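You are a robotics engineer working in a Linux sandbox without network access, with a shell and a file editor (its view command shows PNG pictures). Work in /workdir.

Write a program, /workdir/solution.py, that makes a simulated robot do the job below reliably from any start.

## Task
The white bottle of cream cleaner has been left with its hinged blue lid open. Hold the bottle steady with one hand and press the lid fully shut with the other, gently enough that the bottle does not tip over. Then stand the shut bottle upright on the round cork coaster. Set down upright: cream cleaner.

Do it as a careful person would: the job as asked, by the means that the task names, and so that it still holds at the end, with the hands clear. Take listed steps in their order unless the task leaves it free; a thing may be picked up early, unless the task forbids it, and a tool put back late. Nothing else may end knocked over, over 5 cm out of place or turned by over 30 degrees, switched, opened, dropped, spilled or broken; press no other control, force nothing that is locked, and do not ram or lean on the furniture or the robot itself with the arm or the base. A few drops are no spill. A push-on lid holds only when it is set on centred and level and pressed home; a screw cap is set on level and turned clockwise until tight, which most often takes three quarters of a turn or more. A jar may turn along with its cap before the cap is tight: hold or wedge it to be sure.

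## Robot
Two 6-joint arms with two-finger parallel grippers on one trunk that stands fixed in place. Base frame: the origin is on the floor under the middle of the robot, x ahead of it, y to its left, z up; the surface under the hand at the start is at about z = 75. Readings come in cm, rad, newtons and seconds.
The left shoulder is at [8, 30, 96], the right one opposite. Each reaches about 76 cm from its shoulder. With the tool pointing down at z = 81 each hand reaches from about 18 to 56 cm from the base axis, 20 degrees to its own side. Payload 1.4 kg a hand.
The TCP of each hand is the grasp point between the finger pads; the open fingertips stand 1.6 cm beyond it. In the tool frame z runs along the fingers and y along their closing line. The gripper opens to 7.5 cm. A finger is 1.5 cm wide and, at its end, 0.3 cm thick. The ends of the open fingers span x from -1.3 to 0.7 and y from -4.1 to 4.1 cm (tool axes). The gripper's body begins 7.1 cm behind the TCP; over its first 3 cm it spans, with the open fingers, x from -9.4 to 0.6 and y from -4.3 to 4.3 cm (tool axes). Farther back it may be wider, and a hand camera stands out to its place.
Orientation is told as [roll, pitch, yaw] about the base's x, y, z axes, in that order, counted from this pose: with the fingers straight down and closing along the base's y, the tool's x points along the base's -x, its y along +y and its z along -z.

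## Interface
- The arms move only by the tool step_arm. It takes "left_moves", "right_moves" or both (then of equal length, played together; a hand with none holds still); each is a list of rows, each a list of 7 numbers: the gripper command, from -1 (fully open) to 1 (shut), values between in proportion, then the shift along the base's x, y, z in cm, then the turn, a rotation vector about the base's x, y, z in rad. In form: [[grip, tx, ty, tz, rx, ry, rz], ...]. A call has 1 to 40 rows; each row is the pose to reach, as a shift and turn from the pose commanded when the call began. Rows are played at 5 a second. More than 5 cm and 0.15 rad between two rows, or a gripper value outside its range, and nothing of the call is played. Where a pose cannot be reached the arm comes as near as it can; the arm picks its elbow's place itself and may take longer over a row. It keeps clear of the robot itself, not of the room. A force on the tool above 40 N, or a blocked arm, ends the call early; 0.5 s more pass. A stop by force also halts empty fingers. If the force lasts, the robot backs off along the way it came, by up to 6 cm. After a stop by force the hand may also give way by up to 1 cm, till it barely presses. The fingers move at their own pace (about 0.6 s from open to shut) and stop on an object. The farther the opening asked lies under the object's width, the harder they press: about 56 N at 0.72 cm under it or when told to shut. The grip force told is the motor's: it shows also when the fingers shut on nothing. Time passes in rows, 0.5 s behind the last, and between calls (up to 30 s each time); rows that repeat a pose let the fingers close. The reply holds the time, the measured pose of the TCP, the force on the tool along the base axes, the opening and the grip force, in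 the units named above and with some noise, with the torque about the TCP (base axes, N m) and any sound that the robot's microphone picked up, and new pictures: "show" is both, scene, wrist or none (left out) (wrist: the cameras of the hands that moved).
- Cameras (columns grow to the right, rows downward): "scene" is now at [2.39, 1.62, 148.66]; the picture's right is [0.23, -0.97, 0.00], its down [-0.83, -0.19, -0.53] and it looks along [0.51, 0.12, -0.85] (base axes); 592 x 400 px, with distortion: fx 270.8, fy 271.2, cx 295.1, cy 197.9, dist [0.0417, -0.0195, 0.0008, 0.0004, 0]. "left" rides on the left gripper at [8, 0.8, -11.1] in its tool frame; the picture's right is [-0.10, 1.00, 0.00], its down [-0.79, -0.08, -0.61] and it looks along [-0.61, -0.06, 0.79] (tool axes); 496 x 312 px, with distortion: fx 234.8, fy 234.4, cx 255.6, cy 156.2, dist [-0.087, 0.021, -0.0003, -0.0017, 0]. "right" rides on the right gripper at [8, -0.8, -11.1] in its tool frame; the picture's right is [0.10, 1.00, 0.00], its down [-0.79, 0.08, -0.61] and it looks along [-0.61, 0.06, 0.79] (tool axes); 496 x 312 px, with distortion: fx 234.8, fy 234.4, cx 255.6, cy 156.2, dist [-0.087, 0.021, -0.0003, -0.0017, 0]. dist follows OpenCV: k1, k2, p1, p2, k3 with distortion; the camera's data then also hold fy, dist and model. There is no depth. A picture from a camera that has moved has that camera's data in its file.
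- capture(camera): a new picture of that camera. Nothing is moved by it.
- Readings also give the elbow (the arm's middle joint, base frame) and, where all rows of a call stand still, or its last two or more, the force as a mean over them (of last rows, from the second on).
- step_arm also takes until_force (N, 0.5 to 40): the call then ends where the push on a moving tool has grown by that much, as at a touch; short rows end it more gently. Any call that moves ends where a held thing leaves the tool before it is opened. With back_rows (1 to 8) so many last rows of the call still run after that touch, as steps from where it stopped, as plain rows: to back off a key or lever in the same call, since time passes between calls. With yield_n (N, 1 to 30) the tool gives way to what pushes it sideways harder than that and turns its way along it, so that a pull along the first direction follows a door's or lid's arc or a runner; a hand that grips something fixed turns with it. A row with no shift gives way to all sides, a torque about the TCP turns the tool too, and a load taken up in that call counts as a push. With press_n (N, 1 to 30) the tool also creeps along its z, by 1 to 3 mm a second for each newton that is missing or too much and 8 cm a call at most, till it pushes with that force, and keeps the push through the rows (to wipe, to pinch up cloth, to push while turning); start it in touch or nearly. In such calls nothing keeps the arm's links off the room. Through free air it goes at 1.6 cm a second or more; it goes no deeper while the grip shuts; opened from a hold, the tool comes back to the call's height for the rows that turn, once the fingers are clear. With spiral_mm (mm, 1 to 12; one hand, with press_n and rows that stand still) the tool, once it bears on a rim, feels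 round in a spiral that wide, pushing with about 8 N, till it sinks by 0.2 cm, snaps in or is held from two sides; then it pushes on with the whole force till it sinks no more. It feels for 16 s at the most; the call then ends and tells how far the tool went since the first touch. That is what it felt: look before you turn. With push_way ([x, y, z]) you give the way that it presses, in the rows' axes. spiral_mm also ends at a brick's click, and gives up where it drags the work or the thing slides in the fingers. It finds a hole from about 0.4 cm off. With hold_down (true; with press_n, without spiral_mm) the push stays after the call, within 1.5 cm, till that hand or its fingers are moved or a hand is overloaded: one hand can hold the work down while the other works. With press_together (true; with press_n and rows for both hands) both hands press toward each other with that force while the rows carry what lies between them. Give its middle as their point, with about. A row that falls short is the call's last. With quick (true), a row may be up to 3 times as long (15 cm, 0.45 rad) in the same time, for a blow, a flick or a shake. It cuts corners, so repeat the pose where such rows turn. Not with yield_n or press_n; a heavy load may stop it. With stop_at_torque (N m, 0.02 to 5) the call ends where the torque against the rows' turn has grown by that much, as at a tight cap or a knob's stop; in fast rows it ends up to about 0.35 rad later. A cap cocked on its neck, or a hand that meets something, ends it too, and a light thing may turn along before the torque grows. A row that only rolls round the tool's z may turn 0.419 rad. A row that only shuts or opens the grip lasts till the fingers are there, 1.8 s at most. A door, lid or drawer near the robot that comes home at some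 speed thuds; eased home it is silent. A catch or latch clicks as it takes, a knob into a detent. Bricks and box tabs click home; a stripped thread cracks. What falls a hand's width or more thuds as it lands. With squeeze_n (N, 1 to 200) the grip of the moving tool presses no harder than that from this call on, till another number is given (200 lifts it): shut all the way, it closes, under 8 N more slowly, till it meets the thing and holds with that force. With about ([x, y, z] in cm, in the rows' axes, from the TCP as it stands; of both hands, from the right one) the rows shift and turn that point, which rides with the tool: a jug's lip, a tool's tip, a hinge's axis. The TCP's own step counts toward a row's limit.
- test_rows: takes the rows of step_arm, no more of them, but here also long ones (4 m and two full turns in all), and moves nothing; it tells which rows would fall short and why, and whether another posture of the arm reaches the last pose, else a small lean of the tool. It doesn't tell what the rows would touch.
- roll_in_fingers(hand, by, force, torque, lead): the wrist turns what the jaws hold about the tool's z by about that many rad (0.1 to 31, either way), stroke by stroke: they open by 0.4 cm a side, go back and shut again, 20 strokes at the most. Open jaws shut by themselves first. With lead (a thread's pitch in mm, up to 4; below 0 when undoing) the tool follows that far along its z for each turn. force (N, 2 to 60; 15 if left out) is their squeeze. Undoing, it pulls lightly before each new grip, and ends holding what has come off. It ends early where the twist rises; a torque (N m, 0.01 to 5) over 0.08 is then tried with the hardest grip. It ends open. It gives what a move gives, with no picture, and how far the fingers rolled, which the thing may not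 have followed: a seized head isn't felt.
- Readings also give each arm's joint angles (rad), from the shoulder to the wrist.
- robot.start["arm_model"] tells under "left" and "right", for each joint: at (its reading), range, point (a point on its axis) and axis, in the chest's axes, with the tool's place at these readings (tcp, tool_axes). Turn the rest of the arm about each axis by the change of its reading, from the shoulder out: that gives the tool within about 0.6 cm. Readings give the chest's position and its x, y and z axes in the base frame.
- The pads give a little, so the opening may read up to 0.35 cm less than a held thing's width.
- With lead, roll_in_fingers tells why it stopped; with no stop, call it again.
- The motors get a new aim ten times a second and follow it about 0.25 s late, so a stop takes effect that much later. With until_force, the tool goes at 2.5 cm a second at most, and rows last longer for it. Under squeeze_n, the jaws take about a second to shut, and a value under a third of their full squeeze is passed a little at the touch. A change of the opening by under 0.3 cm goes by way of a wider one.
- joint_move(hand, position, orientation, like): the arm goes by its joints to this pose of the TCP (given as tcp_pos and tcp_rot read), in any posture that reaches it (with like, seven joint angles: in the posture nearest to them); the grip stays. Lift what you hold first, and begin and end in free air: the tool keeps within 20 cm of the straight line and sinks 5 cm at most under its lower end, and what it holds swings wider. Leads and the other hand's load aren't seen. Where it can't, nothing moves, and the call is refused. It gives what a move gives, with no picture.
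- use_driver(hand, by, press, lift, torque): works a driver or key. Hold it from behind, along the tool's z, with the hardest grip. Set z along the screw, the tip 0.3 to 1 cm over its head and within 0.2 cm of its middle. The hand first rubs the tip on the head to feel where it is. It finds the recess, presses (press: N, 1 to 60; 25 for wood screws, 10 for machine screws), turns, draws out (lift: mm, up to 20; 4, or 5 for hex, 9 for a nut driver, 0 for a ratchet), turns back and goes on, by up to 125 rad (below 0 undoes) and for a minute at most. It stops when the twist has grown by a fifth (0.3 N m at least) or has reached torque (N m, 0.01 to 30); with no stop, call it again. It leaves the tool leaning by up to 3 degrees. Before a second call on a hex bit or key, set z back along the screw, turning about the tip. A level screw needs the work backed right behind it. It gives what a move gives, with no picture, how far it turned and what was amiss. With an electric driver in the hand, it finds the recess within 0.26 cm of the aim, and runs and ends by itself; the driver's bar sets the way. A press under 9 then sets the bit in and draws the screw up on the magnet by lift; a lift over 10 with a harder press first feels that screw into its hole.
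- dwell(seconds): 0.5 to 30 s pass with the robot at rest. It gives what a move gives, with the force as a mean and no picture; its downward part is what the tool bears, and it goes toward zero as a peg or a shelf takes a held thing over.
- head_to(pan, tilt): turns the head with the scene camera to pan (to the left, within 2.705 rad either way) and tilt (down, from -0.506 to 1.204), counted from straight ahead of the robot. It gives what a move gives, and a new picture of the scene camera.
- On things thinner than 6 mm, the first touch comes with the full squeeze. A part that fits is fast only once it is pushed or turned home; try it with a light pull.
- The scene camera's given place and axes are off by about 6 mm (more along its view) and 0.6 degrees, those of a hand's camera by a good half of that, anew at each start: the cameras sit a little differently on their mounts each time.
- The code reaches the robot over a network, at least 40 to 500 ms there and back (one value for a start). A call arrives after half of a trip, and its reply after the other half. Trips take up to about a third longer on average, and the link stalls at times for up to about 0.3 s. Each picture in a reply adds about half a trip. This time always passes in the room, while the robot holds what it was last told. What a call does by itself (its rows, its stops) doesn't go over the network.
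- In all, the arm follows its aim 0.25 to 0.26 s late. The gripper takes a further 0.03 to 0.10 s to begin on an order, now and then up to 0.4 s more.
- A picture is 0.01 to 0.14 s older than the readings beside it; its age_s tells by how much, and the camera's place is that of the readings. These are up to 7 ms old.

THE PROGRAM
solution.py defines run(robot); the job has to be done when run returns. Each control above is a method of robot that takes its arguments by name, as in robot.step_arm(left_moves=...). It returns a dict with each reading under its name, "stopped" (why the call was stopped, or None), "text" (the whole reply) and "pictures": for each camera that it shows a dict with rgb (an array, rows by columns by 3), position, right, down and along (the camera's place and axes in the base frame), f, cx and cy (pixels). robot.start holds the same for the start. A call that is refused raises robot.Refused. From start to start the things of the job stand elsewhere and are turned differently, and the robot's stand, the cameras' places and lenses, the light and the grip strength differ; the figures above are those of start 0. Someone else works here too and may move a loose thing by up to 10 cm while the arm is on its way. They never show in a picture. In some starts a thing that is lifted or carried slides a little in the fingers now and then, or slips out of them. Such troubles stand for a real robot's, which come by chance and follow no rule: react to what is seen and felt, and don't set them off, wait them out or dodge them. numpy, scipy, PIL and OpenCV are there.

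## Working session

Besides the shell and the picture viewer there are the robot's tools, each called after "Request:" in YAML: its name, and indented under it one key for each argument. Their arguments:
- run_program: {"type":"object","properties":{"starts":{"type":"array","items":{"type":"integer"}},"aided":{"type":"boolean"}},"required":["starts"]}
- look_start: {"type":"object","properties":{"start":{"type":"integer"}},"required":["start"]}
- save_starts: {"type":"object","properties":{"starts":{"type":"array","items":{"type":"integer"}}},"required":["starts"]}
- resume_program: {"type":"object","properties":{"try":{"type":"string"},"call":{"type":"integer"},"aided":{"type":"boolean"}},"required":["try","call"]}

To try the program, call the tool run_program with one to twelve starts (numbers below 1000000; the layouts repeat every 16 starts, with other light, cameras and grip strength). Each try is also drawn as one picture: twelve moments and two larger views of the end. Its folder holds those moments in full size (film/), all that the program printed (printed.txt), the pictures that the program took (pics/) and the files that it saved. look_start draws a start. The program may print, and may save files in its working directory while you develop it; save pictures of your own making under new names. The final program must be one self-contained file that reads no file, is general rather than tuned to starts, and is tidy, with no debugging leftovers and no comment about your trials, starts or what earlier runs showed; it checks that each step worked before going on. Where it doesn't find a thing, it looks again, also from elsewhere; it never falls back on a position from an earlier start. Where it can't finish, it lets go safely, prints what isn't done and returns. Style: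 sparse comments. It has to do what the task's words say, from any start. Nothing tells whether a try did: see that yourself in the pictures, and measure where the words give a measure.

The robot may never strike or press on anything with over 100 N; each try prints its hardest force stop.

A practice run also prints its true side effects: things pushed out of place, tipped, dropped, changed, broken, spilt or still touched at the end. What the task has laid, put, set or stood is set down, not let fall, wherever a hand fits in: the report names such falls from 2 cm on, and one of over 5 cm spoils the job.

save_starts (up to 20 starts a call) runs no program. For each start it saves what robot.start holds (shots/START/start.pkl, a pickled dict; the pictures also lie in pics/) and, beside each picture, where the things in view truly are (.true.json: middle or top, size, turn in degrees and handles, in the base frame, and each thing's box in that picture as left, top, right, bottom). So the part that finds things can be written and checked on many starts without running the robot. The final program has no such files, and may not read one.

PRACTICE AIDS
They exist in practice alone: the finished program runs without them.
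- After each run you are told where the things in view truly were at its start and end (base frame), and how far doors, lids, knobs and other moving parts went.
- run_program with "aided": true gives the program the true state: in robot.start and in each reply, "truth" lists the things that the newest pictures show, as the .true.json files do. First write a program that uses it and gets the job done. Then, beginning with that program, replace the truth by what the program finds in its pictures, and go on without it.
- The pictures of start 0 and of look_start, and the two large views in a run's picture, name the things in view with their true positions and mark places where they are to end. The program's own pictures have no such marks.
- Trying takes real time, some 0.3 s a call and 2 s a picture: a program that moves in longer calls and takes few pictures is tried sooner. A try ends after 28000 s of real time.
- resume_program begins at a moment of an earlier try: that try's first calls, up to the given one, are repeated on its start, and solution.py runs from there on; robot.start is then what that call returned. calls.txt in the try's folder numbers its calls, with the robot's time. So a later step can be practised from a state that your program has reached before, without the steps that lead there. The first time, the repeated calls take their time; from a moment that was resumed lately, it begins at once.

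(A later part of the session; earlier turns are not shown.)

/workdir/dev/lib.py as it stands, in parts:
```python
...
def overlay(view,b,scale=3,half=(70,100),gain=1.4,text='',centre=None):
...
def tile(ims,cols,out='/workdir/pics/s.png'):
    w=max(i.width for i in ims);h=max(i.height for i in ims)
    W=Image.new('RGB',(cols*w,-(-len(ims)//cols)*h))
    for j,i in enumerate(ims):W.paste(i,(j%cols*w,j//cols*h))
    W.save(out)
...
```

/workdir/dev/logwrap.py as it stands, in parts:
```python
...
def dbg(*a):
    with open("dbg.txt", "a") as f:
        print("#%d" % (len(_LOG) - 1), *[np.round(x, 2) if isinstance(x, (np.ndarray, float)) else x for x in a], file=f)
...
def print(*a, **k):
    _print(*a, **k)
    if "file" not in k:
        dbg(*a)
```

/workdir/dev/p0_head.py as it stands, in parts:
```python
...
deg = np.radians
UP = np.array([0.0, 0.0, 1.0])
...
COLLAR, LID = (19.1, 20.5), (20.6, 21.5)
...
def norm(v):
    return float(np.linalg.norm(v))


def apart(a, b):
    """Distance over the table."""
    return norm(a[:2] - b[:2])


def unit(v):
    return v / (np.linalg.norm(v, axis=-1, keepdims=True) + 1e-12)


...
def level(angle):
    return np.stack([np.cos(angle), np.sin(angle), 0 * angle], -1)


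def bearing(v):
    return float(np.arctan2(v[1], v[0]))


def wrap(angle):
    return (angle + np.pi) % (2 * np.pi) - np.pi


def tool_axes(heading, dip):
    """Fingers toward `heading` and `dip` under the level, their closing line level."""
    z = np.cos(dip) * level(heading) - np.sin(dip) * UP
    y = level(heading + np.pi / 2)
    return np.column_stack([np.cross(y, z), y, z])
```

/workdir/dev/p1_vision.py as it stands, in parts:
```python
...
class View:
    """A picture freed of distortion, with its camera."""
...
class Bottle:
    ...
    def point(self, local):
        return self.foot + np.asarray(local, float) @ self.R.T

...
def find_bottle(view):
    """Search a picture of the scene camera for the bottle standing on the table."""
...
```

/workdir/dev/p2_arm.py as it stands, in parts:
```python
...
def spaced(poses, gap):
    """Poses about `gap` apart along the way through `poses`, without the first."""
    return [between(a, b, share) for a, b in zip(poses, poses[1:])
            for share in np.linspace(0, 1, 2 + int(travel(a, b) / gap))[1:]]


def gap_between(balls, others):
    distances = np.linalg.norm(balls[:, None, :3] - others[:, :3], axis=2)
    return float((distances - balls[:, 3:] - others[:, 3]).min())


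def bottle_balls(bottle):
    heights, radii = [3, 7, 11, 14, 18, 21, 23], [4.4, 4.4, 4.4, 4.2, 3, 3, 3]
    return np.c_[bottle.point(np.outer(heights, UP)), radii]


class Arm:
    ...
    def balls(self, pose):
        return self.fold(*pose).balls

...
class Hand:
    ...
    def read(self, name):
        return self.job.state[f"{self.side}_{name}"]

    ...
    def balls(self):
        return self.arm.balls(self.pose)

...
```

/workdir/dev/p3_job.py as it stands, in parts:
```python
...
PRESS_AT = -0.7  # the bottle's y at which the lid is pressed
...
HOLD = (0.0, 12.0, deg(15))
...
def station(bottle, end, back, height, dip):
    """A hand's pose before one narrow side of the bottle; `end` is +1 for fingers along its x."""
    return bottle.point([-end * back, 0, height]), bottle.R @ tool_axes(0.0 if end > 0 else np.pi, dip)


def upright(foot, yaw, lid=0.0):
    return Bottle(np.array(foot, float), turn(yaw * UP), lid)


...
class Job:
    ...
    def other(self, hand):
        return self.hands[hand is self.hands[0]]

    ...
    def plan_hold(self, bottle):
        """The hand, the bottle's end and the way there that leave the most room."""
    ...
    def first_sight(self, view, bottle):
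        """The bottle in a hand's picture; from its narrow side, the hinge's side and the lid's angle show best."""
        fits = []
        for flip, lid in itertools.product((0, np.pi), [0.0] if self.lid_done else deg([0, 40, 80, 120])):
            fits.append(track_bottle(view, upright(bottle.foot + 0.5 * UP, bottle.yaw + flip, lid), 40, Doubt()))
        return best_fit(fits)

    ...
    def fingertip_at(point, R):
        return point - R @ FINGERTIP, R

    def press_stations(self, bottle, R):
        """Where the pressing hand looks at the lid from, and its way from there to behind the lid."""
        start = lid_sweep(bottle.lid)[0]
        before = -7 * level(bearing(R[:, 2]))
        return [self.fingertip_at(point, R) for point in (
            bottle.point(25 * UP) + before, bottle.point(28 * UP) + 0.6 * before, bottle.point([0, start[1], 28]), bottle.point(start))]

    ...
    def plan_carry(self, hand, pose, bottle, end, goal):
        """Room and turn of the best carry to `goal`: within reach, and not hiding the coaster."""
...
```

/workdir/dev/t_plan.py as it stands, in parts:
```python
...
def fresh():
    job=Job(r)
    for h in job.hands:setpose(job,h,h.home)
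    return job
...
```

```bash
cd /workdir && cat > dev/t_shift.py <<'EOF'
import sys,glob,re,numpy as np
np.set_printoptions(precision=1,suppress=True,linewidth=170)
def parse(l):
    f=np.array(re.search(r'foot \[(.*?)\]',l)[1].split(),float);u=np.radians(np.array(re.search(r'up \[(.*?)\]',l)[1].split(),float))
    return f+20*np.r_[u,1], float(re.search(r' m (\S+)',l)[1]), float(re.search(r' s (\S+)',l)[1])
for d in sorted(glob.glob('runs/01[6-9]_*')+glob.glob('runs/02*')):
    try: t=open(d+'/dbg.txt').read().split('\n')
    except: continue
    g=lambda k:next((l for l in t if len(l.split())>2 and l.split()[1]==k and 'foot' in l),None)
    s,f,h,p=g('survey'),g('first'),g('grip'),g('lid')
    if not(s and f and h and p): continue
    s,f,h,p=map(parse,(s,f,h,p))
    print(d[5:].ljust(12),'first-s',f[0]-s[0],'m',f[1],'hold-s',h[0]-s[0],'press-s',p[0]-s[0],'press-h',p[0]-h[0],'m',p[1],p[2])
EOF
python dev/t_shift.py
```

```text
018_start1   first-s [-3.3 -1.4  1.6] m 0.87 hold-s [-3.8  0.3  1.8] press-s [-1.3 -0.1 -1.6] press-h [ 2.4 -0.5 -3.4] m 0.58 17.0
018_start12  first-s [-1.3  0.3  3.3] m 0.76 hold-s [-2.   0.3  2.2] press-s [-0.3  0.1  0.1] press-h [ 1.7 -0.2 -2. ] m 0.87 30.0
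018_start6   first-s [-1.6 -0.3  2.7] m 0.78 hold-s [-2.7 -0.3  2.6] press-s [-0.4 -1.9  0.4] press-h [ 2.3 -1.7 -2.1] m 0.72 46.0
019_start10  first-s [-1.5  1.7 -0.6] m 0.9 hold-s [-1.7  1.8  0.1] press-s [-1.3  1.8 -0. ] press-h [ 0.4 -0.  -0.1] m 0.79 39.0
019_start11  first-s [ 0.4 -0.1  0.9] m 0.84 hold-s [0.2 0.6 0.6] press-s [ 0.8  0.9 -0.5] press-h [ 0.6  0.3 -1.2] m 0.66 42.0
019_start13  first-s [-1.7 -0.7  2.5] m 0.79 hold-s [-1.6  1.1  2.2] press-s [-1.1  0.5  0.1] press-h [ 0.6 -0.5 -2.1] m 0.77 44.0
019_start14  first-s [ 0.7  0.5 -0.1] m 0.79 hold-s [0.7 0.4 0. ] press-s [-0.5  0.8 -0.1] press-h [-1.1  0.4 -0.1] m 0.46 19.0
019_start15  first-s [-0.6  0.4 -0.3] m 0.84 hold-s [-0.3  0.2 -0.2] press-s [-1.2 -0.9  1.5] press-h [-0.9 -1.   1.8] m 0.67 39.0
019_start4   first-s [ 0.5 -1.4  0.5] m 0.82 hold-s [-0.  -0.8  2. ] press-s [ 0.6 -0.4  0.7] press-h [ 0.6  0.5 -1.3] m 0.85 58.0
019_start5   first-s [ 2.1 -0.1 -0.7] m 0.85 hold-s [ 2.8 -0.1  0.2] press-s [ 1.3  0.2 -0.2] press-h [-1.4  0.3 -0.5] m 0.81 38.0
019_start8   first-s [1.2 0.7 1.1] m 0.87 hold-s [0.5 0.6 1.1] press-s [ 1.7  0.2 -1. ] press-h [ 1.3 -0.4 -2.1] m 0.81 40.0
019_start9   first-s [ 1.1 -0.1  1.7] m 0.84 hold-s [ 0.4 -0.1  1.4] press-s [ 1.2 -1.4 -0.1] press-h [ 0.8 -1.3 -1.6] m 0.69 37.0
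020_start12  first-s [-1.4  0.3  3.2] m 0.81 hold-s [-2.2  0.2  2.2] press-s [-0.4  0.1  0.2] press-h [ 1.9 -0.1 -2.1] m 0.86 29.0
020_start14  first-s [ 0.7  0.5 -0.1] m 0.8 hold-s [0.6 0.4 0. ] press-s [-0.4  0.8 -0.1] press-h [-1.1  0.4 -0.1] m 0.44 17.0
020_start6   first-s [-1.6 -0.2  2.8] m 0.8 hold-s [-2.7 -0.3  2.6] press-s [-0.5 -1.8  0.5] press-h [ 2.2 -1.5 -2.1] m 0.72 46.0
020_start9   first-s [ 1.  -0.1  1.7] m 0.8 hold-s [ 0.5 -0.3  1.4] press-s [ 1.2 -1.6 -0.2] press-h [ 0.7 -1.2 -1.6] m 0.62 33.0
021_start1   first-s [-3.3 -1.4  1.6] m 0.89 hold-s [-3.7  0.3  1.8] press-s [-1.3 -0.2 -1.6] press-h [ 2.4 -0.5 -3.4] m 0.56 16.0
021_start17  first-s [-1.3 -0.5  1.5] m 0.88 hold-s [-1.8  1.1  2.1] press-s [-0.8  1.8 -1.2] press-h [ 0.9  0.7 -3.3] m 0.7 25.0
021_start20  first-s [-0.9 -0.7  0.6] m 0.84 hold-s [-1.  -0.8  0.4] press-s [-1.6 -1.3  0.6] press-h [-0.6 -0.6  0.2] m 0.73 56.0
021_start23  first-s [ 1.6 -1.2 -2. ] m 0.87 hold-s [ 2.2 -0.6 -1.5] press-s [ 0.  -2.3  0.8] press-h [-2.2 -1.7  2.3] m 0.67 39.0
021_start24  first-s [-0.5  0.1  1. ] m 0.87 hold-s [-1.2  0.   0.9] press-s [-0.   0.8 -1. ] press-h [ 1.2  0.8 -1.9] m 0.81 37.0
021_start25  first-s [-1.5  0.7  1.3] m 0.84 hold-s [-1.9  0.4  0.8] press-s [-0.3 -0.6  0. ] press-h [ 1.6 -1.1 -0.8] m 0.57 20.0
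021_start26  first-s [ 0.1  0.4 -0.2] m 0.84 hold-s [0.1 0.3 0.1] press-s [ 0.6  0.7 -0.6] press-h [ 0.5  0.4 -0.7] m 0.82 40.0
021_start31  first-s [0.1 0.7 0.6] m 0.9 hold-s [-0.   0.5  0.7] press-s [-0.9 -0.6  1.4] press-h [-0.9 -1.   0.7] m 0.72 30.0
```

```bash
cd /workdir && cat > dev/t_moved.py <<'EOF'
import sys,re; sys.path.insert(0,'dev')
from t_plan import *
import glob
rng=np.random.default_rng(1);out=[]
for d in sorted(glob.glob('runs/021_*')+glob.glob('runs/020_*')):
    L=pickle.load(open(d+'/log.pkl','rb'));t=open(d+'/dbg.txt').read().split('\n')
    l=next(l for l in t if ' first foot' in l);k=int(l.split()[0][1:])
    s=next(l for l in t if ' survey foot' in l)
    foot=np.array(re.search(r'foot \[(.*?)\]',s)[1].split(),float);yaw=deg(float(re.search(r'yaw (\S+)',s)[1]))
    v=View(list(L[k][2]['pictures'].values())[0],True);job=fresh()
    ref=job.first_sight(v,upright(foot,yaw))
    for n in range(10):
        dist=rng.uniform(2,10);a=rng.uniform(0,7);dy=rng.choice([0,1])*rng.uniform(-40,40)
        b=job.first_sight(v,upright(foot+dist*level(a),yaw+deg(dy)))
        if b is None: out.append((dist,dy,np.nan,np.nan,np.nan,0,0));continue
        out.append((dist,dy,norm(b.point(15*UP)-ref.point(15*UP)),np.degrees(wrap(b.yaw-ref.yaw)),np.degrees(b.lid),b.match,b.score))
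out=np.array(out);np.set_printoptions(precision=2,suppress=True,linewidth=150,threshold=9999)
print(np.isnan(out[:,2]).sum(),'none');o=out[~np.isnan(out[:,2])];print(o[np.argsort(o[:,5])])
EOF
time python dev/t_moved.py
```

```text
19 none
[[   4.11   19.28    8.52 -165.55  100.77    0.34   10.33]
 [   7.13   -9.48    4.47   -6.68   70.55    0.35   -1.23]
 [   8.15   37.2     2.37   26.39   92.27    0.36    5.15]
 [   6.23  -37.29    1.22  -40.64   66.46    0.37    1.76]
 [   4.47   35.27    0.75   31.7    70.4     0.38    1.14]
 [   8.65  -26.84    0.55  161.63   -5.73    0.39   15.7 ]
 [   9.87   -0.     10.64   -2.8     3.74    0.4    31.38]
 [   8.37   27.6     0.83   20.61   77.      0.4    21.01]
 [   9.8     1.72    4.12 -179.15  106.44    0.42    6.17]
 [   2.19   37.16    2.5    19.52   84.7     0.44   28.77]
 [   6.98    0.      1.45   -1.78   82.93    0.47   12.8 ]
 [   4.97  -22.2     0.27  -19.87   82.47    0.58   32.04]
 [   6.3    36.33    0.42   18.32   88.6     0.59   25.  ]
 [   2.62  -29.38    0.13  -24.38   83.51    0.61   32.53]
 [   7.97   26.5     0.34   13.9    87.06    0.63   42.  ]
 [   7.8   -17.85    0.18   -4.72   75.51    0.65   58.92]
 [   8.51   -0.      1.05   -0.54   80.74    0.69   48.9 ]
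 [   6.09  -28.17    0.14   -3.33   79.89    0.74   47.91]
 [   2.5    28.21    0.08    1.94   80.07    0.74   59.21]
 [   2.42  -28.97    0.1    -3.1    80.16    0.76   55.15]
 [   2.31   39.33    0.27    4.37   79.14    0.77   47.37]
 [   7.76  -22.78    0.08   -2.26   79.81    0.78   57.68]
 [   3.96  -23.07    0.05   -1.45   80.14    0.79   76.04]
 [   5.     15.31    0.04    0.92   79.44    0.79   86.35]
 [   4.19   11.66    0.07    0.83   79.7     0.79   71.9 ]
 [   3.15  -29.27    0.09   -2.28   78.89    0.8    56.58]
 [   3.43  -19.      0.04   -1.25   80.01    0.8    81.14]
 [   5.04   -5.5     0.01   -0.4    79.66    0.8    90.25]
 [   3.95   -0.      0.     -0.03   79.34    0.8    91.13]
 [   7.11    0.      0.02   -0.02   79.82    0.8    72.93]
 [   8.84   -2.25    0.05   -0.15   80.05    0.8    72.89]
 [   2.17  -35.05    0.08   -2.96   79.14    0.8    41.76]
 [   4.92  -10.58    0.02   -0.41   79.5     0.8    87.15]
 [   2.88   -0.      0.     -0.03   79.38    0.8    90.88]
 [   3.2    -0.      0.01   -0.03   79.68    0.8    90.42]
 [   5.65    0.      0.     -0.03   79.29    0.8    90.74]
 [   4.06   -0.      0.01   -0.03   79.28    0.8    90.87]
 [   4.5     0.      0.01   -0.03   79.39    0.8    91.58]
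 [   8.2     7.76    0.01    0.34   79.3     0.8    91.68]
 [   5.01   13.2     0.03    0.7    79.39    0.8    91.36]
 [   4.24    0.      0.05    0.09   80.69    0.81   91.09]
 [   9.34   -3.25    0.02   -0.2    79.73    0.81   73.36]
 [   2.64   24.44    0.05    1.28   80.11    0.81   73.56]
 [   6.09    0.      0.01    0.03   80.73    0.81   90.73]
 [   3.29   -0.      0.07    0.08   80.75    0.81   91.16]
 [   5.37    0.      0.01   -0.04   79.61    0.81   91.13]
 [   4.49    0.      0.01    0.02   80.72    0.81   91.72]
 [   4.43   -7.75    0.03   -0.53   80.77    0.81   89.29]
 [   6.31    0.      0.01    0.02   80.62    0.81   91.24]
 [   5.27    0.      0.01    0.05   80.68    0.82   91.39]
 [   3.63    0.      0.     -0.03   80.96    0.82   90.99]
 [   4.14   25.96    0.05    1.35   80.03    0.82   73.4 ]
 [   6.33   22.29    0.04    1.16   80.18    0.82   76.35]
 [   3.42  -24.26    0.05   -1.36   80.67    0.82   71.83]
 [   3.49   -0.      0.01    0.02   79.52    0.84   79.77]
 [   2.75   -0.      0.01   -0.01   79.47    0.84   79.76]
 [   9.62    0.82    0.01    0.06   79.45    0.84   79.8 ]
 [   2.6     0.      0.      0.01   79.44    0.84   79.82]
 [   7.12   -0.      0.01    0.01   80.38    0.84   84.31]
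 [   3.95   -0.      0.      0.     80.37    0.84   84.5 ]
 [   2.41    0.      0.01   -0.02   79.56    0.84   79.89]
 [   7.41    0.      0.01   -0.04   79.53    0.84   80.08]
 [   5.42    0.      0.     -0.02   79.48    0.84   79.92]
 [   2.26   22.94    0.04    1.53   80.33    0.84   80.39]
 [   4.22   -0.      0.02   -0.02   79.5     0.84   80.08]
 [   8.5    -0.      0.     -0.01   79.55    0.84   79.93]
 [   2.37   -0.      0.01   -0.01   79.66    0.84   80.  ]
 [   5.52   -0.      0.03   -0.04   79.57    0.85   80.69]
 [   3.4    -9.9     0.04   -0.58   79.52    0.85   78.25]
 [   9.39   -0.      0.08   -0.04   79.15    0.85   81.51]
 [   6.96   -0.      0.01   -0.02   80.4     0.86   89.94]
 [   6.4    -6.04    0.03   -0.41   80.4     0.86   88.96]
 [   6.61   -0.      0.02   -0.05   80.47    0.86   90.31]
 [   4.3   -19.9     0.07   -1.18   79.89    0.86   59.7 ]
 [   4.23  -22.66    0.04   -1.24   80.1     0.86   69.71]
 [   2.52   -0.      0.02    0.01   80.44    0.86   90.64]
 [   5.32  -14.67    0.03   -0.85   79.39    0.87   65.25]
 [   3.06  -12.86    0.02   -0.76   79.47    0.87   66.76]
 [   2.74  -12.97    0.02   -0.75   79.47    0.87   66.79]
 [   5.44   -0.      0.      0.02   79.69    0.87   70.86]
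 [   6.5     0.      0.01    0.05   80.29    0.87   68.65]
 [   6.84    0.      0.02   -0.01   80.36    0.87   69.22]
 [   6.85  -10.98    0.04   -0.54   80.1     0.87   65.08]
 [   5.73    9.31    0.01    0.59   80.27    0.87   89.73]
 [   6.98   -0.      0.      0.     79.68    0.87   71.05]
 [   3.67   -0.      0.     -0.03   80.31    0.87   68.91]
 [   2.16   -0.      0.01    0.02   79.65    0.87   70.9 ]
 [   7.21   -0.      0.     -0.02   79.63    0.87   70.96]
 [   6.03    0.      0.01   -0.03   80.28    0.87   68.86]
 [   4.28   -0.      0.01   -0.     80.29    0.87   68.95]
 [   5.07  -16.01    0.03   -0.93   80.28    0.88   74.69]
 [   8.09   -4.25    0.01   -0.19   80.25    0.88   67.95]
 [   3.61  -11.22    0.02   -0.44   79.99    0.88   64.29]
 [   3.     -8.6     0.01   -0.32   80.12    0.88   63.99]
 [   2.8    11.16    0.02    0.83   79.72    0.89   78.58]
 [   4.29   11.7     0.03    0.91   79.66    0.89   78.47]
 [   3.86   -0.      0.04    0.28   80.15    0.89   66.96]
 [   4.58   -0.      0.      0.02   79.94    0.9    80.99]
 [   5.82   -0.      0.01    0.03   79.95    0.9    80.98]
 [   7.81   -0.      0.      0.06   79.99    0.9    81.17]
 [   6.05   -0.      0.02   -0.03   80.08    0.9    66.03]]
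real	5m37.827s
user	6m1.678s
sys	0m20.501s
```

```bash
cd /workdir && cat > dev/t_plan3.py <<'EOF'
import sys; sys.path.insert(0,'dev')
from t_plan import *
rng=np.random.default_rng(2);bad=0;n=0
for i in range(16):
    th={t['name']:t for t in json.load(open(f'shots/{i}/pics/000_scene.true.json'))['things'] if 'centre' in t}
    c=th['cream cleaner'];res=[]
    print(i,c['centre'][:2],c['yaw'],th['coaster']['centre'][:2],end=' ')
    for k in range(8):
        job=fresh();f=np.r_[c['centre'][:2],75.5];co=np.array(th['coaster']['centre']);yaw=c['yaw']
        mv=rng.uniform(5,10)*level(rng.uniform(0,7))
        if k%2: f=f+mv;yaw+=rng.uniform(-25,25)
        else: co=co+mv
        if apart(f,co)<9.5 or min(f[0],co[0])<32: continue
        b=upright(f,deg(yaw),deg(80));job.coaster=co;n+=1
        try: h,end,way=job.plan_hold(b)
        except Failed as e: res.append('NOHOLD(%.0f,%.0f,%.0f)'%(f[0],f[1],yaw));bad+=1;continue
        cr,sw=job.plan_carry(h,station(b,end,*HOLD),b,end,co)
        res.append('ok' if cr>0.5 else 'NOCARRY(%.0f,%.0f,%.0f>%.0f,%.0f %s)'%(f[0],f[1],yaw,co[0],co[1],h.side[0]));bad+=cr<=0.5
    print(*res)
print(bad,n)
EOF
time python dev/t_plan3.py
```

```text
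0 [46.9, 0.9] 167.0 [42.9, 16.1] ok ok ok ok ok ok ok ok
1 [42.1, -5.8] -180.0 [38.5, 5.4] ok ok ok ok ok ok ok
2 [49.3, -1.3] -13.0 [44.9, 25.8] ok ok ok ok ok ok ok ok
3 [47.5, -11.1] -77.0 [47.7, 4.5] ok ok ok ok ok ok ok ok
4 [44.4, -1.0] 93.0 [48.2, 16.8] ok ok ok ok ok ok ok ok
5 [57.5, -10.3] 104.0 [46.9, 11.6] ok ok ok ok ok ok ok ok
6 [46.6, -1.5] 72.0 [51.4, 12.5] ok ok ok ok ok ok ok
7 [41.8, -3.4] 19.0 [48.9, 10.5] ok ok ok ok ok ok ok
8 [52.2, -6.6] 81.0 [52.9, 13.6] ok ok ok ok ok ok ok ok
9 [50.6, -6.5] 12.0 [42.0, 8.3] ok ok ok ok ok ok ok
10 [47.9, -7.8] 83.0 [48.6, 13.2] ok ok ok ok ok ok ok ok
11 [50.9, -3.2] -29.0 [45.2, 16.1] ok ok ok ok ok ok ok ok
12 [55.2, -6.3] 25.0 [69.3, 3.0] NOCARRY(55,-6,25>77,5 r) ok ok ok ok ok ok
13 [48.1, -5.8] 136.0 [47.7, 13.2] ok ok ok ok ok ok ok ok
14 [52.5, -5.8] -11.0 [51.5, 20.2] ok ok ok ok ok ok ok ok
15 [41.2, -10.8] -174.0 [44.2, 19.8] ok ok ok ok ok ok ok ok
1 123
real	2m3.420s
user	2m3.385s
sys	0m0.078s
```

```bash
cd /workdir && grep -h "survey" runs/01[89]_*/dbg.txt runs/02*/dbg.txt | sed -E 's/.*lid (\S+) m (\S+) s (\S+).*/\1 \2 \3/' | sort -k3 -n | awk '{printf "%s/%s/%s  ", $1,$2,$3}'; echo; cat > dev/t_false.py <<'EOF'
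exec(open('dev/lib.py').read())
R=[]
for i in range(32):
    pic=pickle.load(open(f'shots/{i}/start.pkl','rb'))['pictures']['scene']
    th={t['name']:t for t in json.load(open(f'shots/{i}/pics/000_scene.true.json'))['things'] if 'centre' in t}
    b=find_bottle(View(pic,False))
    p2=dict(pic);im=pic['rgb'].copy()
    for n in ('cream cleaner','cream cleaner flip lid'):
        l,tp,r,bt=th[n]['box'];im[tp-2:bt+2,l-2:r+2]=pic['rgb'][th['cream cleaner']['box'][3]+4,th['cream cleaner']['box'][0]]
    p2['rgb']=im;f=find_bottle(View(p2,False))
    print(i,'%.2f/%.0f'%(b.match,b.score),f and '%.2f/%.0f'%(f.match,f.score),end=' | ')
EOF
time python dev/t_false.py
```

```text
129.9/0.35/-0  135.5/0.36/0  56.1/0.40/0  58.5/0.40/1  61.3/0.40/1  62.1/0.39/1  62.5/0.40/1  130.1/0.35/2  48.1/0.36/2  70.2/0.37/2  131.8/0.37/5  134.4/0.35/5  136.1/0.37/8  141.3/0.37/8  148.9/0.36/8  150.1/0.37/8  150.5/0.37/8  135.2/0.38/9  138.2/0.38/9  137.8/0.38/10  143.3/0.37/10  143.3/0.38/10  137.0/0.39/12  145.5/0.40/14  -5.7/0.61/57  -1.9/0.46/58  79.1/0.51/59  79.4/0.50/59  -5.7/0.72/60  0.1/0.51/62  -2.5/0.70/63  -5.7/0.74/63  81.3/0.43/63  -5.7/0.67/65  80.1/0.57/66  -3.5/0.48/70  78.5/0.77/77  78.4/0.77/81  -3.1/0.58/83  0.2/0.66/83  79.7/0.93/83  0.2/0.91/86  80.4/0.74/87  0.2/0.90/88  80.0/0.74/88  -3.0/0.70/89  80.9/0.65/90  78.0/0.85/92  79.5/0.65/92  -5.7/0.62/94  -2.7/0.63/95  10.1/0.89/95  79.9/0.94/95  1.7/0.74/96  79.4/0.68/96  -0.8/0.68/97  -1.8/0.92/97  80.0/0.94/97  -2.5/0.76/99  -5.7/0.68/99  1.3/0.69/99  79.9/0.70/99  -0.4/0.69/100  -2.7/0.73/100  -5.7/0.93/100  -1.2/0.69/101  -3.5/0.78/101  -0.0/0.92/102  -0.4/0.80/102  78.2/0.67/102  77.2/0.78/105  -0.7/0.69/106  -3.6/0.69/106  80.6/0.93/106  -0.5/0.70/108  -5.7/0.70/109  -1.4/0.74/110  
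0 0.67/77 None | 1 0.72/75 None | 2 0.79/91 None | 3 0.91/122 None | 4 0.52/80 None | 5 0.66/98 None | 6 0.63/93 None | 7 0.80/93 0.35/9 | 8 0.64/99 0.38/24 | 9 0.51/65 None | 10 0.74/114 None | 11 0.92/108 None | 12 0.72/99 None | 13 0.76/98 None | 14 0.72/83 None | 15 0.93/97 None | 16 0.69/83 None | 17 0.88/85 None | 18 0.80/93 None | 19 0.94/126 None | 20 0.65/102 None | 21 0.62/89 None | 22 0.70/101 None | 23 0.78/90 None | 24 0.65/101 None | 25 0.62/81 None | 26 0.66/104 None | 27 0.95/106 0.45/18 | 28 0.69/102 None | 29 0.76/95 None | 30 0.70/78 None | 31 0.93/94 None | 
real	0m23.799s
user	0m23.665s
sys	0m0.440s
```

```bash
cd /workdir && grep -hE "^#[0-9]+ at " runs/01[89]_*/dbg.txt runs/02*/dbg.txt | sed -E 's/^#[0-9]+ at (\S+).* m (\S+) s (\S+).*/\1 \2 \3/' | sort -k2 -n | head -12 | tr '\n' '|'; echo; grep -hE "^#[0-9]+ (released|grip) " runs/01[89]_*/dbg.txt runs/02*/dbg.txt | sed -E 's/^#[0-9]+ (\S+).* m (\S+) s (\S+).*/\1 \2 \3/' | sort -k2 -n | head -12 | tr '\n' '|'; echo;  grep -hE "^#[0-9]+ (lid|after) " runs/01[89]_*/dbg.txt runs/02*/dbg.txt | sed -E 's/^#[0-9]+ (\S+).* m (\S+) s (\S+).*/\1 \2 \3/' | sort -k2 -n | head -22 | tr '\n' '|'; cp dev/p3_job.py dev/p3_job_021.py
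```

```text
0.0 0.52 26|0.0 0.58 26|0.0 0.60 26|0.0 0.62 38|0.0 0.63 27|0.0 0.63 37|0.0 0.64 27|0.0 0.64 39|0.0 0.65 32|0.0 0.65 38|0.0 0.65 42|0.0 0.66 31|
grip 0.53 30|released 0.53 13|released 0.53 30|grip 0.54 34|grip 0.55 37|grip 0.56 25|grip 0.56 30|grip 0.56 30|grip 0.56 34|grip 0.56 37|grip 0.57 24|grip 0.57 25|
after 0.38 12|after 0.41 10|lid 0.44 12|lid 0.44 17|lid 0.46 19|lid 0.47 12|after 0.48 16|after 0.48 17|lid 0.48 12|lid 0.54 16|after 0.55 14|lid 0.56 16|lid 0.56 22|lid 0.57 12|lid 0.57 20|lid 0.58 17|after 0.59 31|lid 0.59 14|after 0.60 26|after 0.60 27|after 0.60 27|lid 0.60 24|
```

```bash
cd /workdir && cat > dev/t_view.py <<'EOF'
exec(open('dev/lib.py').read())
import re
def parse(l):
    f=np.array(re.search(r'foot \[(.*?)\]',l)[1].split(),float);u=np.radians(np.array(re.search(r'up \[(.*?)\]',l)[1].split(),float))
    z=np.r_[u,np.sqrt(1-u@u)];yaw=deg(float(re.search(r'yaw (\S+)',l)[1]));x=level(yaw);x[2]=-(x@z)/z[2];x=unit(x)
    return Bottle(f,np.column_stack([x,np.cross(z,x),z]),deg(float(re.search(r' lid (\S+) m',l)[1])))
if __name__=='__main__':
    ims=[]
    for d in sys.argv[2:]:
        L=pickle.load(open(f'runs/{d}/log.pkl','rb'))
        for l in open(f'runs/{d}/dbg.txt'):
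            w=l.split()
            if w[1] in sys.argv[1].split(','):
                pic=list(L[int(w[0][1:])][2]['pictures'].values())[0];v=View(pic,w[1] not in('sight','survey'))
                ims.append(overlay(v,parse(l) if 'foot' in l else None,scale=2 if v.on_hand else 3,half=(80,90) if v.on_hand else (53,60),text=d+' '+w[0]+w[1]+' '+' '.join(re.findall(r' m \S+ s \S+',l))))
    tile(ims,4)
EOF
python dev/t_view.py lid,after 021_start1 020_start14 021_start25
```

```text
(no output)
```

View /workdir/pics/s.png

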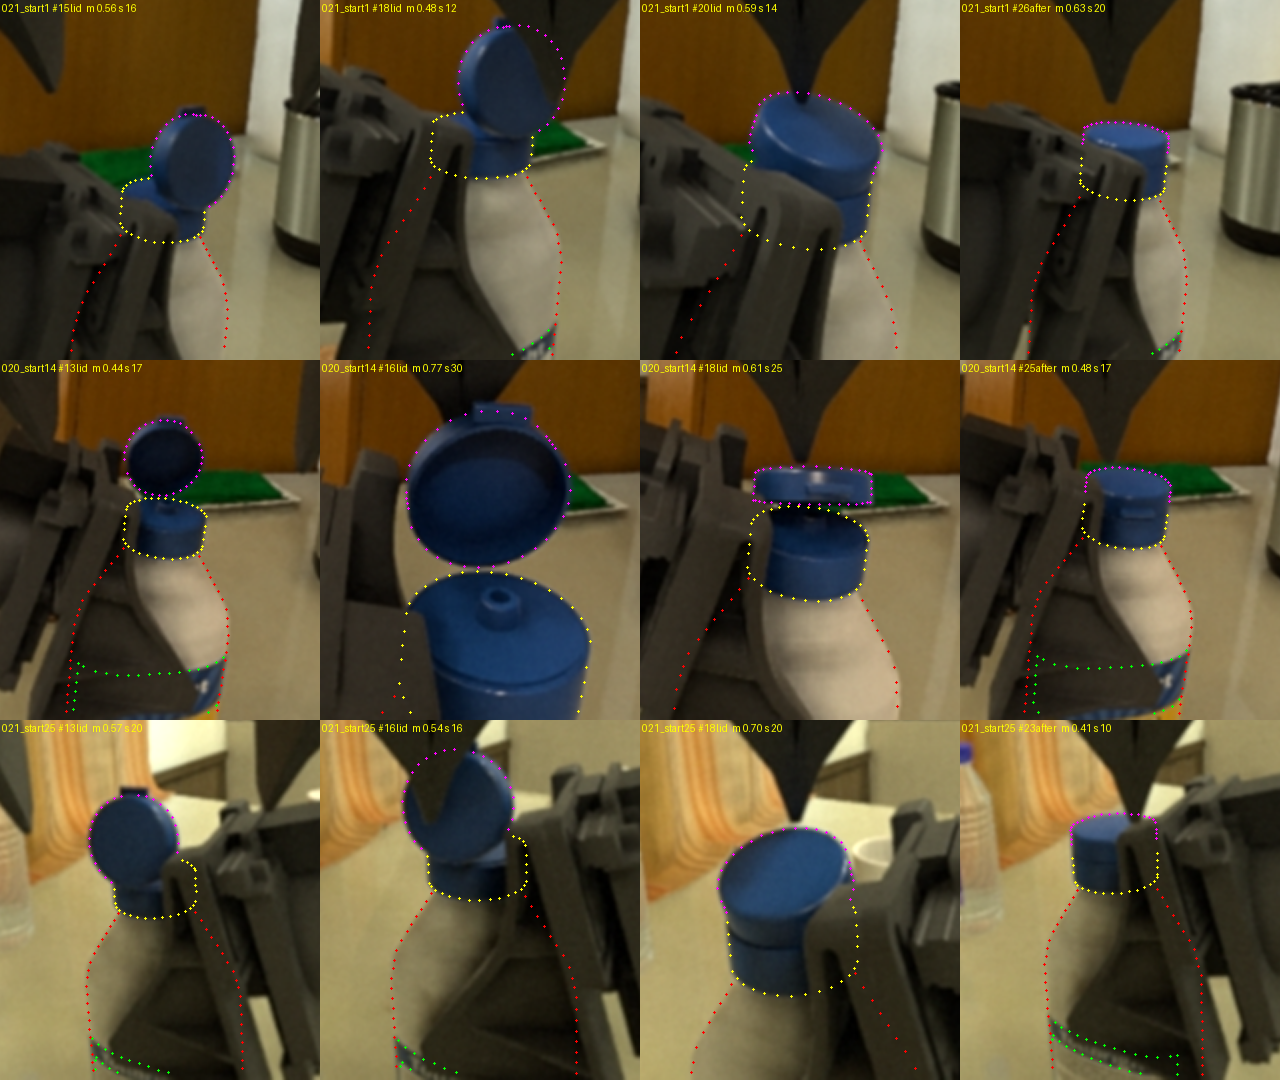

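```bash
cd /workdir && cat > dev/t_press.py <<'EOF'
import sys; sys.path.insert(0,'dev')
from t_plan import *
for i in range(16):
    th={t['name']:t for t in json.load(open(f'shots/{i}/pics/000_scene.true.json'))['things'] if 'centre' in t}
    job=fresh();c=th['cream cleaner'];b=upright(np.r_[c['centre'][:2],75.5],deg(c['yaw']),deg(80));job.coaster=np.array(th['coaster']['centre'])
    h,end,way=job.plan_hold(b);hp=station(b,end,*HOLD);hb=h.arm.balls(hp);hand=job.other(h)
    rows=[]
    for heading, dip in itertools.product(deg(np.arange(-10, 121, 10)) * -hand.outward, deg([48, 38, 28])):
        R = tool_axes(heading, dip)
        poses = job.press_stations(b, R) + [job.fingertip_at(b.point([0, PRESS_AT, LID[1]]), R)]
        room = hand.arm.room(poses, hb) + 1
        if room > 0:
            room = min(room, hand.arm.room(spaced([hand.pose, poses[0]], 8), np.r_[hb, bottle_balls(b)]) + 1)
        ha = b.R[:, 1] @ level(heading)
        eye=hand.arm.balls(poses[0])[-1,:3]
        clear=gap_between(hb,np.c_[np.linspace(b.point(20*UP),eye,12),np.zeros(12)])
        base=min(room, 3.5) + 1.5 * dip - 0.6 * abs(ha) - 0.5 * max(ha, 0)
        rows.append((base,base+0.5*min(clear,2),np.degrees(heading),np.degrees(dip),room,clear,ha))
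    o=max(rows);n=max(rows,key=lambda r:r[1])
    print(i,h.side[0],'hold %.0f'%np.degrees(bearing(hp[1][:,2])),'| old head %.0f dip %.0f room %.1f clear %.1f hinge %.1f'%o[2:],'| new head %.0f dip %.0f room %.1f clear %.1f hinge %.1f'%n[2:])
EOF
python dev/t_press.py
```

```text
0 l hold -13 | old head 80 dip 48 room 3.1 clear 2.7 hinge -1.0 | new head 80 dip 48 room 3.1 clear 2.7 hinge -1.0
1 l hold 0 | old head 90 dip 48 room 3.0 clear 2.7 hinge -1.0 | new head 90 dip 48 room 3.0 clear 2.7 hinge -1.0
2 l hold -13 | old head 50 dip 48 room 2.5 clear 1.5 hinge 0.9 | new head 80 dip 38 room 2.7 clear 2.7 hinge 1.0
3 l hold -77 | old head 80 dip 38 room 3.6 clear 2.7 hinge 0.4 | new head 80 dip 38 room 3.6 clear 2.7 hinge 0.4
4 l hold -87 | old head 90 dip 48 room 3.5 clear 2.7 hinge -0.1 | new head 90 dip 48 room 3.5 clear 2.7 hinge -0.1
5 l hold -76 | old head 70 dip 38 room 3.6 clear 2.7 hinge -0.6 | new head 70 dip 38 room 3.6 clear 2.7 hinge -0.6
6 r hold 72 | old head -80 dip 48 room 3.5 clear 2.7 hinge -0.5 | new head -80 dip 48 room 3.5 clear 2.7 hinge -0.5
7 r hold 19 | old head -90 dip 48 room 3.2 clear 2.7 hinge -0.9 | new head -90 dip 48 room 3.2 clear 2.7 hinge -0.9
8 r hold 81 | old head -70 dip 38 room 3.7 clear 2.7 hinge -0.5 | new head -70 dip 38 room 3.7 clear 2.7 hinge -0.5
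9 r hold 12 | old head -60 dip 48 room 2.8 clear 2.1 hinge -1.0 | new head -60 dip 48 room 2.8 clear 2.1 hinge -1.0
10 l hold -97 | old head 80 dip 48 room 3.5 clear 2.7 hinge -0.1 | new head 80 dip 48 room 3.5 clear 2.7 hinge -0.1
11 l hold -29 | old head 30 dip 48 room 2.4 clear 1.2 hinge 0.9 | new head 70 dip 38 room 2.8 clear 2.7 hinge 1.0
12 r hold 25 | old head -70 dip 38 room 3.0 clear 2.7 hinge -1.0 | new head -70 dip 38 room 3.0 clear 2.7 hinge -1.0
13 l hold -44 | old head 80 dip 48 room 3.3 clear 2.7 hinge -0.8 | new head 80 dip 48 room 3.3 clear 2.7 hinge -0.8
14 l hold -11 | old head 50 dip 48 room 2.5 clear 1.4 hinge 0.9 | new head 70 dip 38 room 2.6 clear 2.6 hinge 1.0
15 r hold 6 | old head -100 dip 28 room 2.9 clear 2.7 hinge 1.0 | new head -100 dip 28 room 2.9 clear 2.7 hinge 1.0
```

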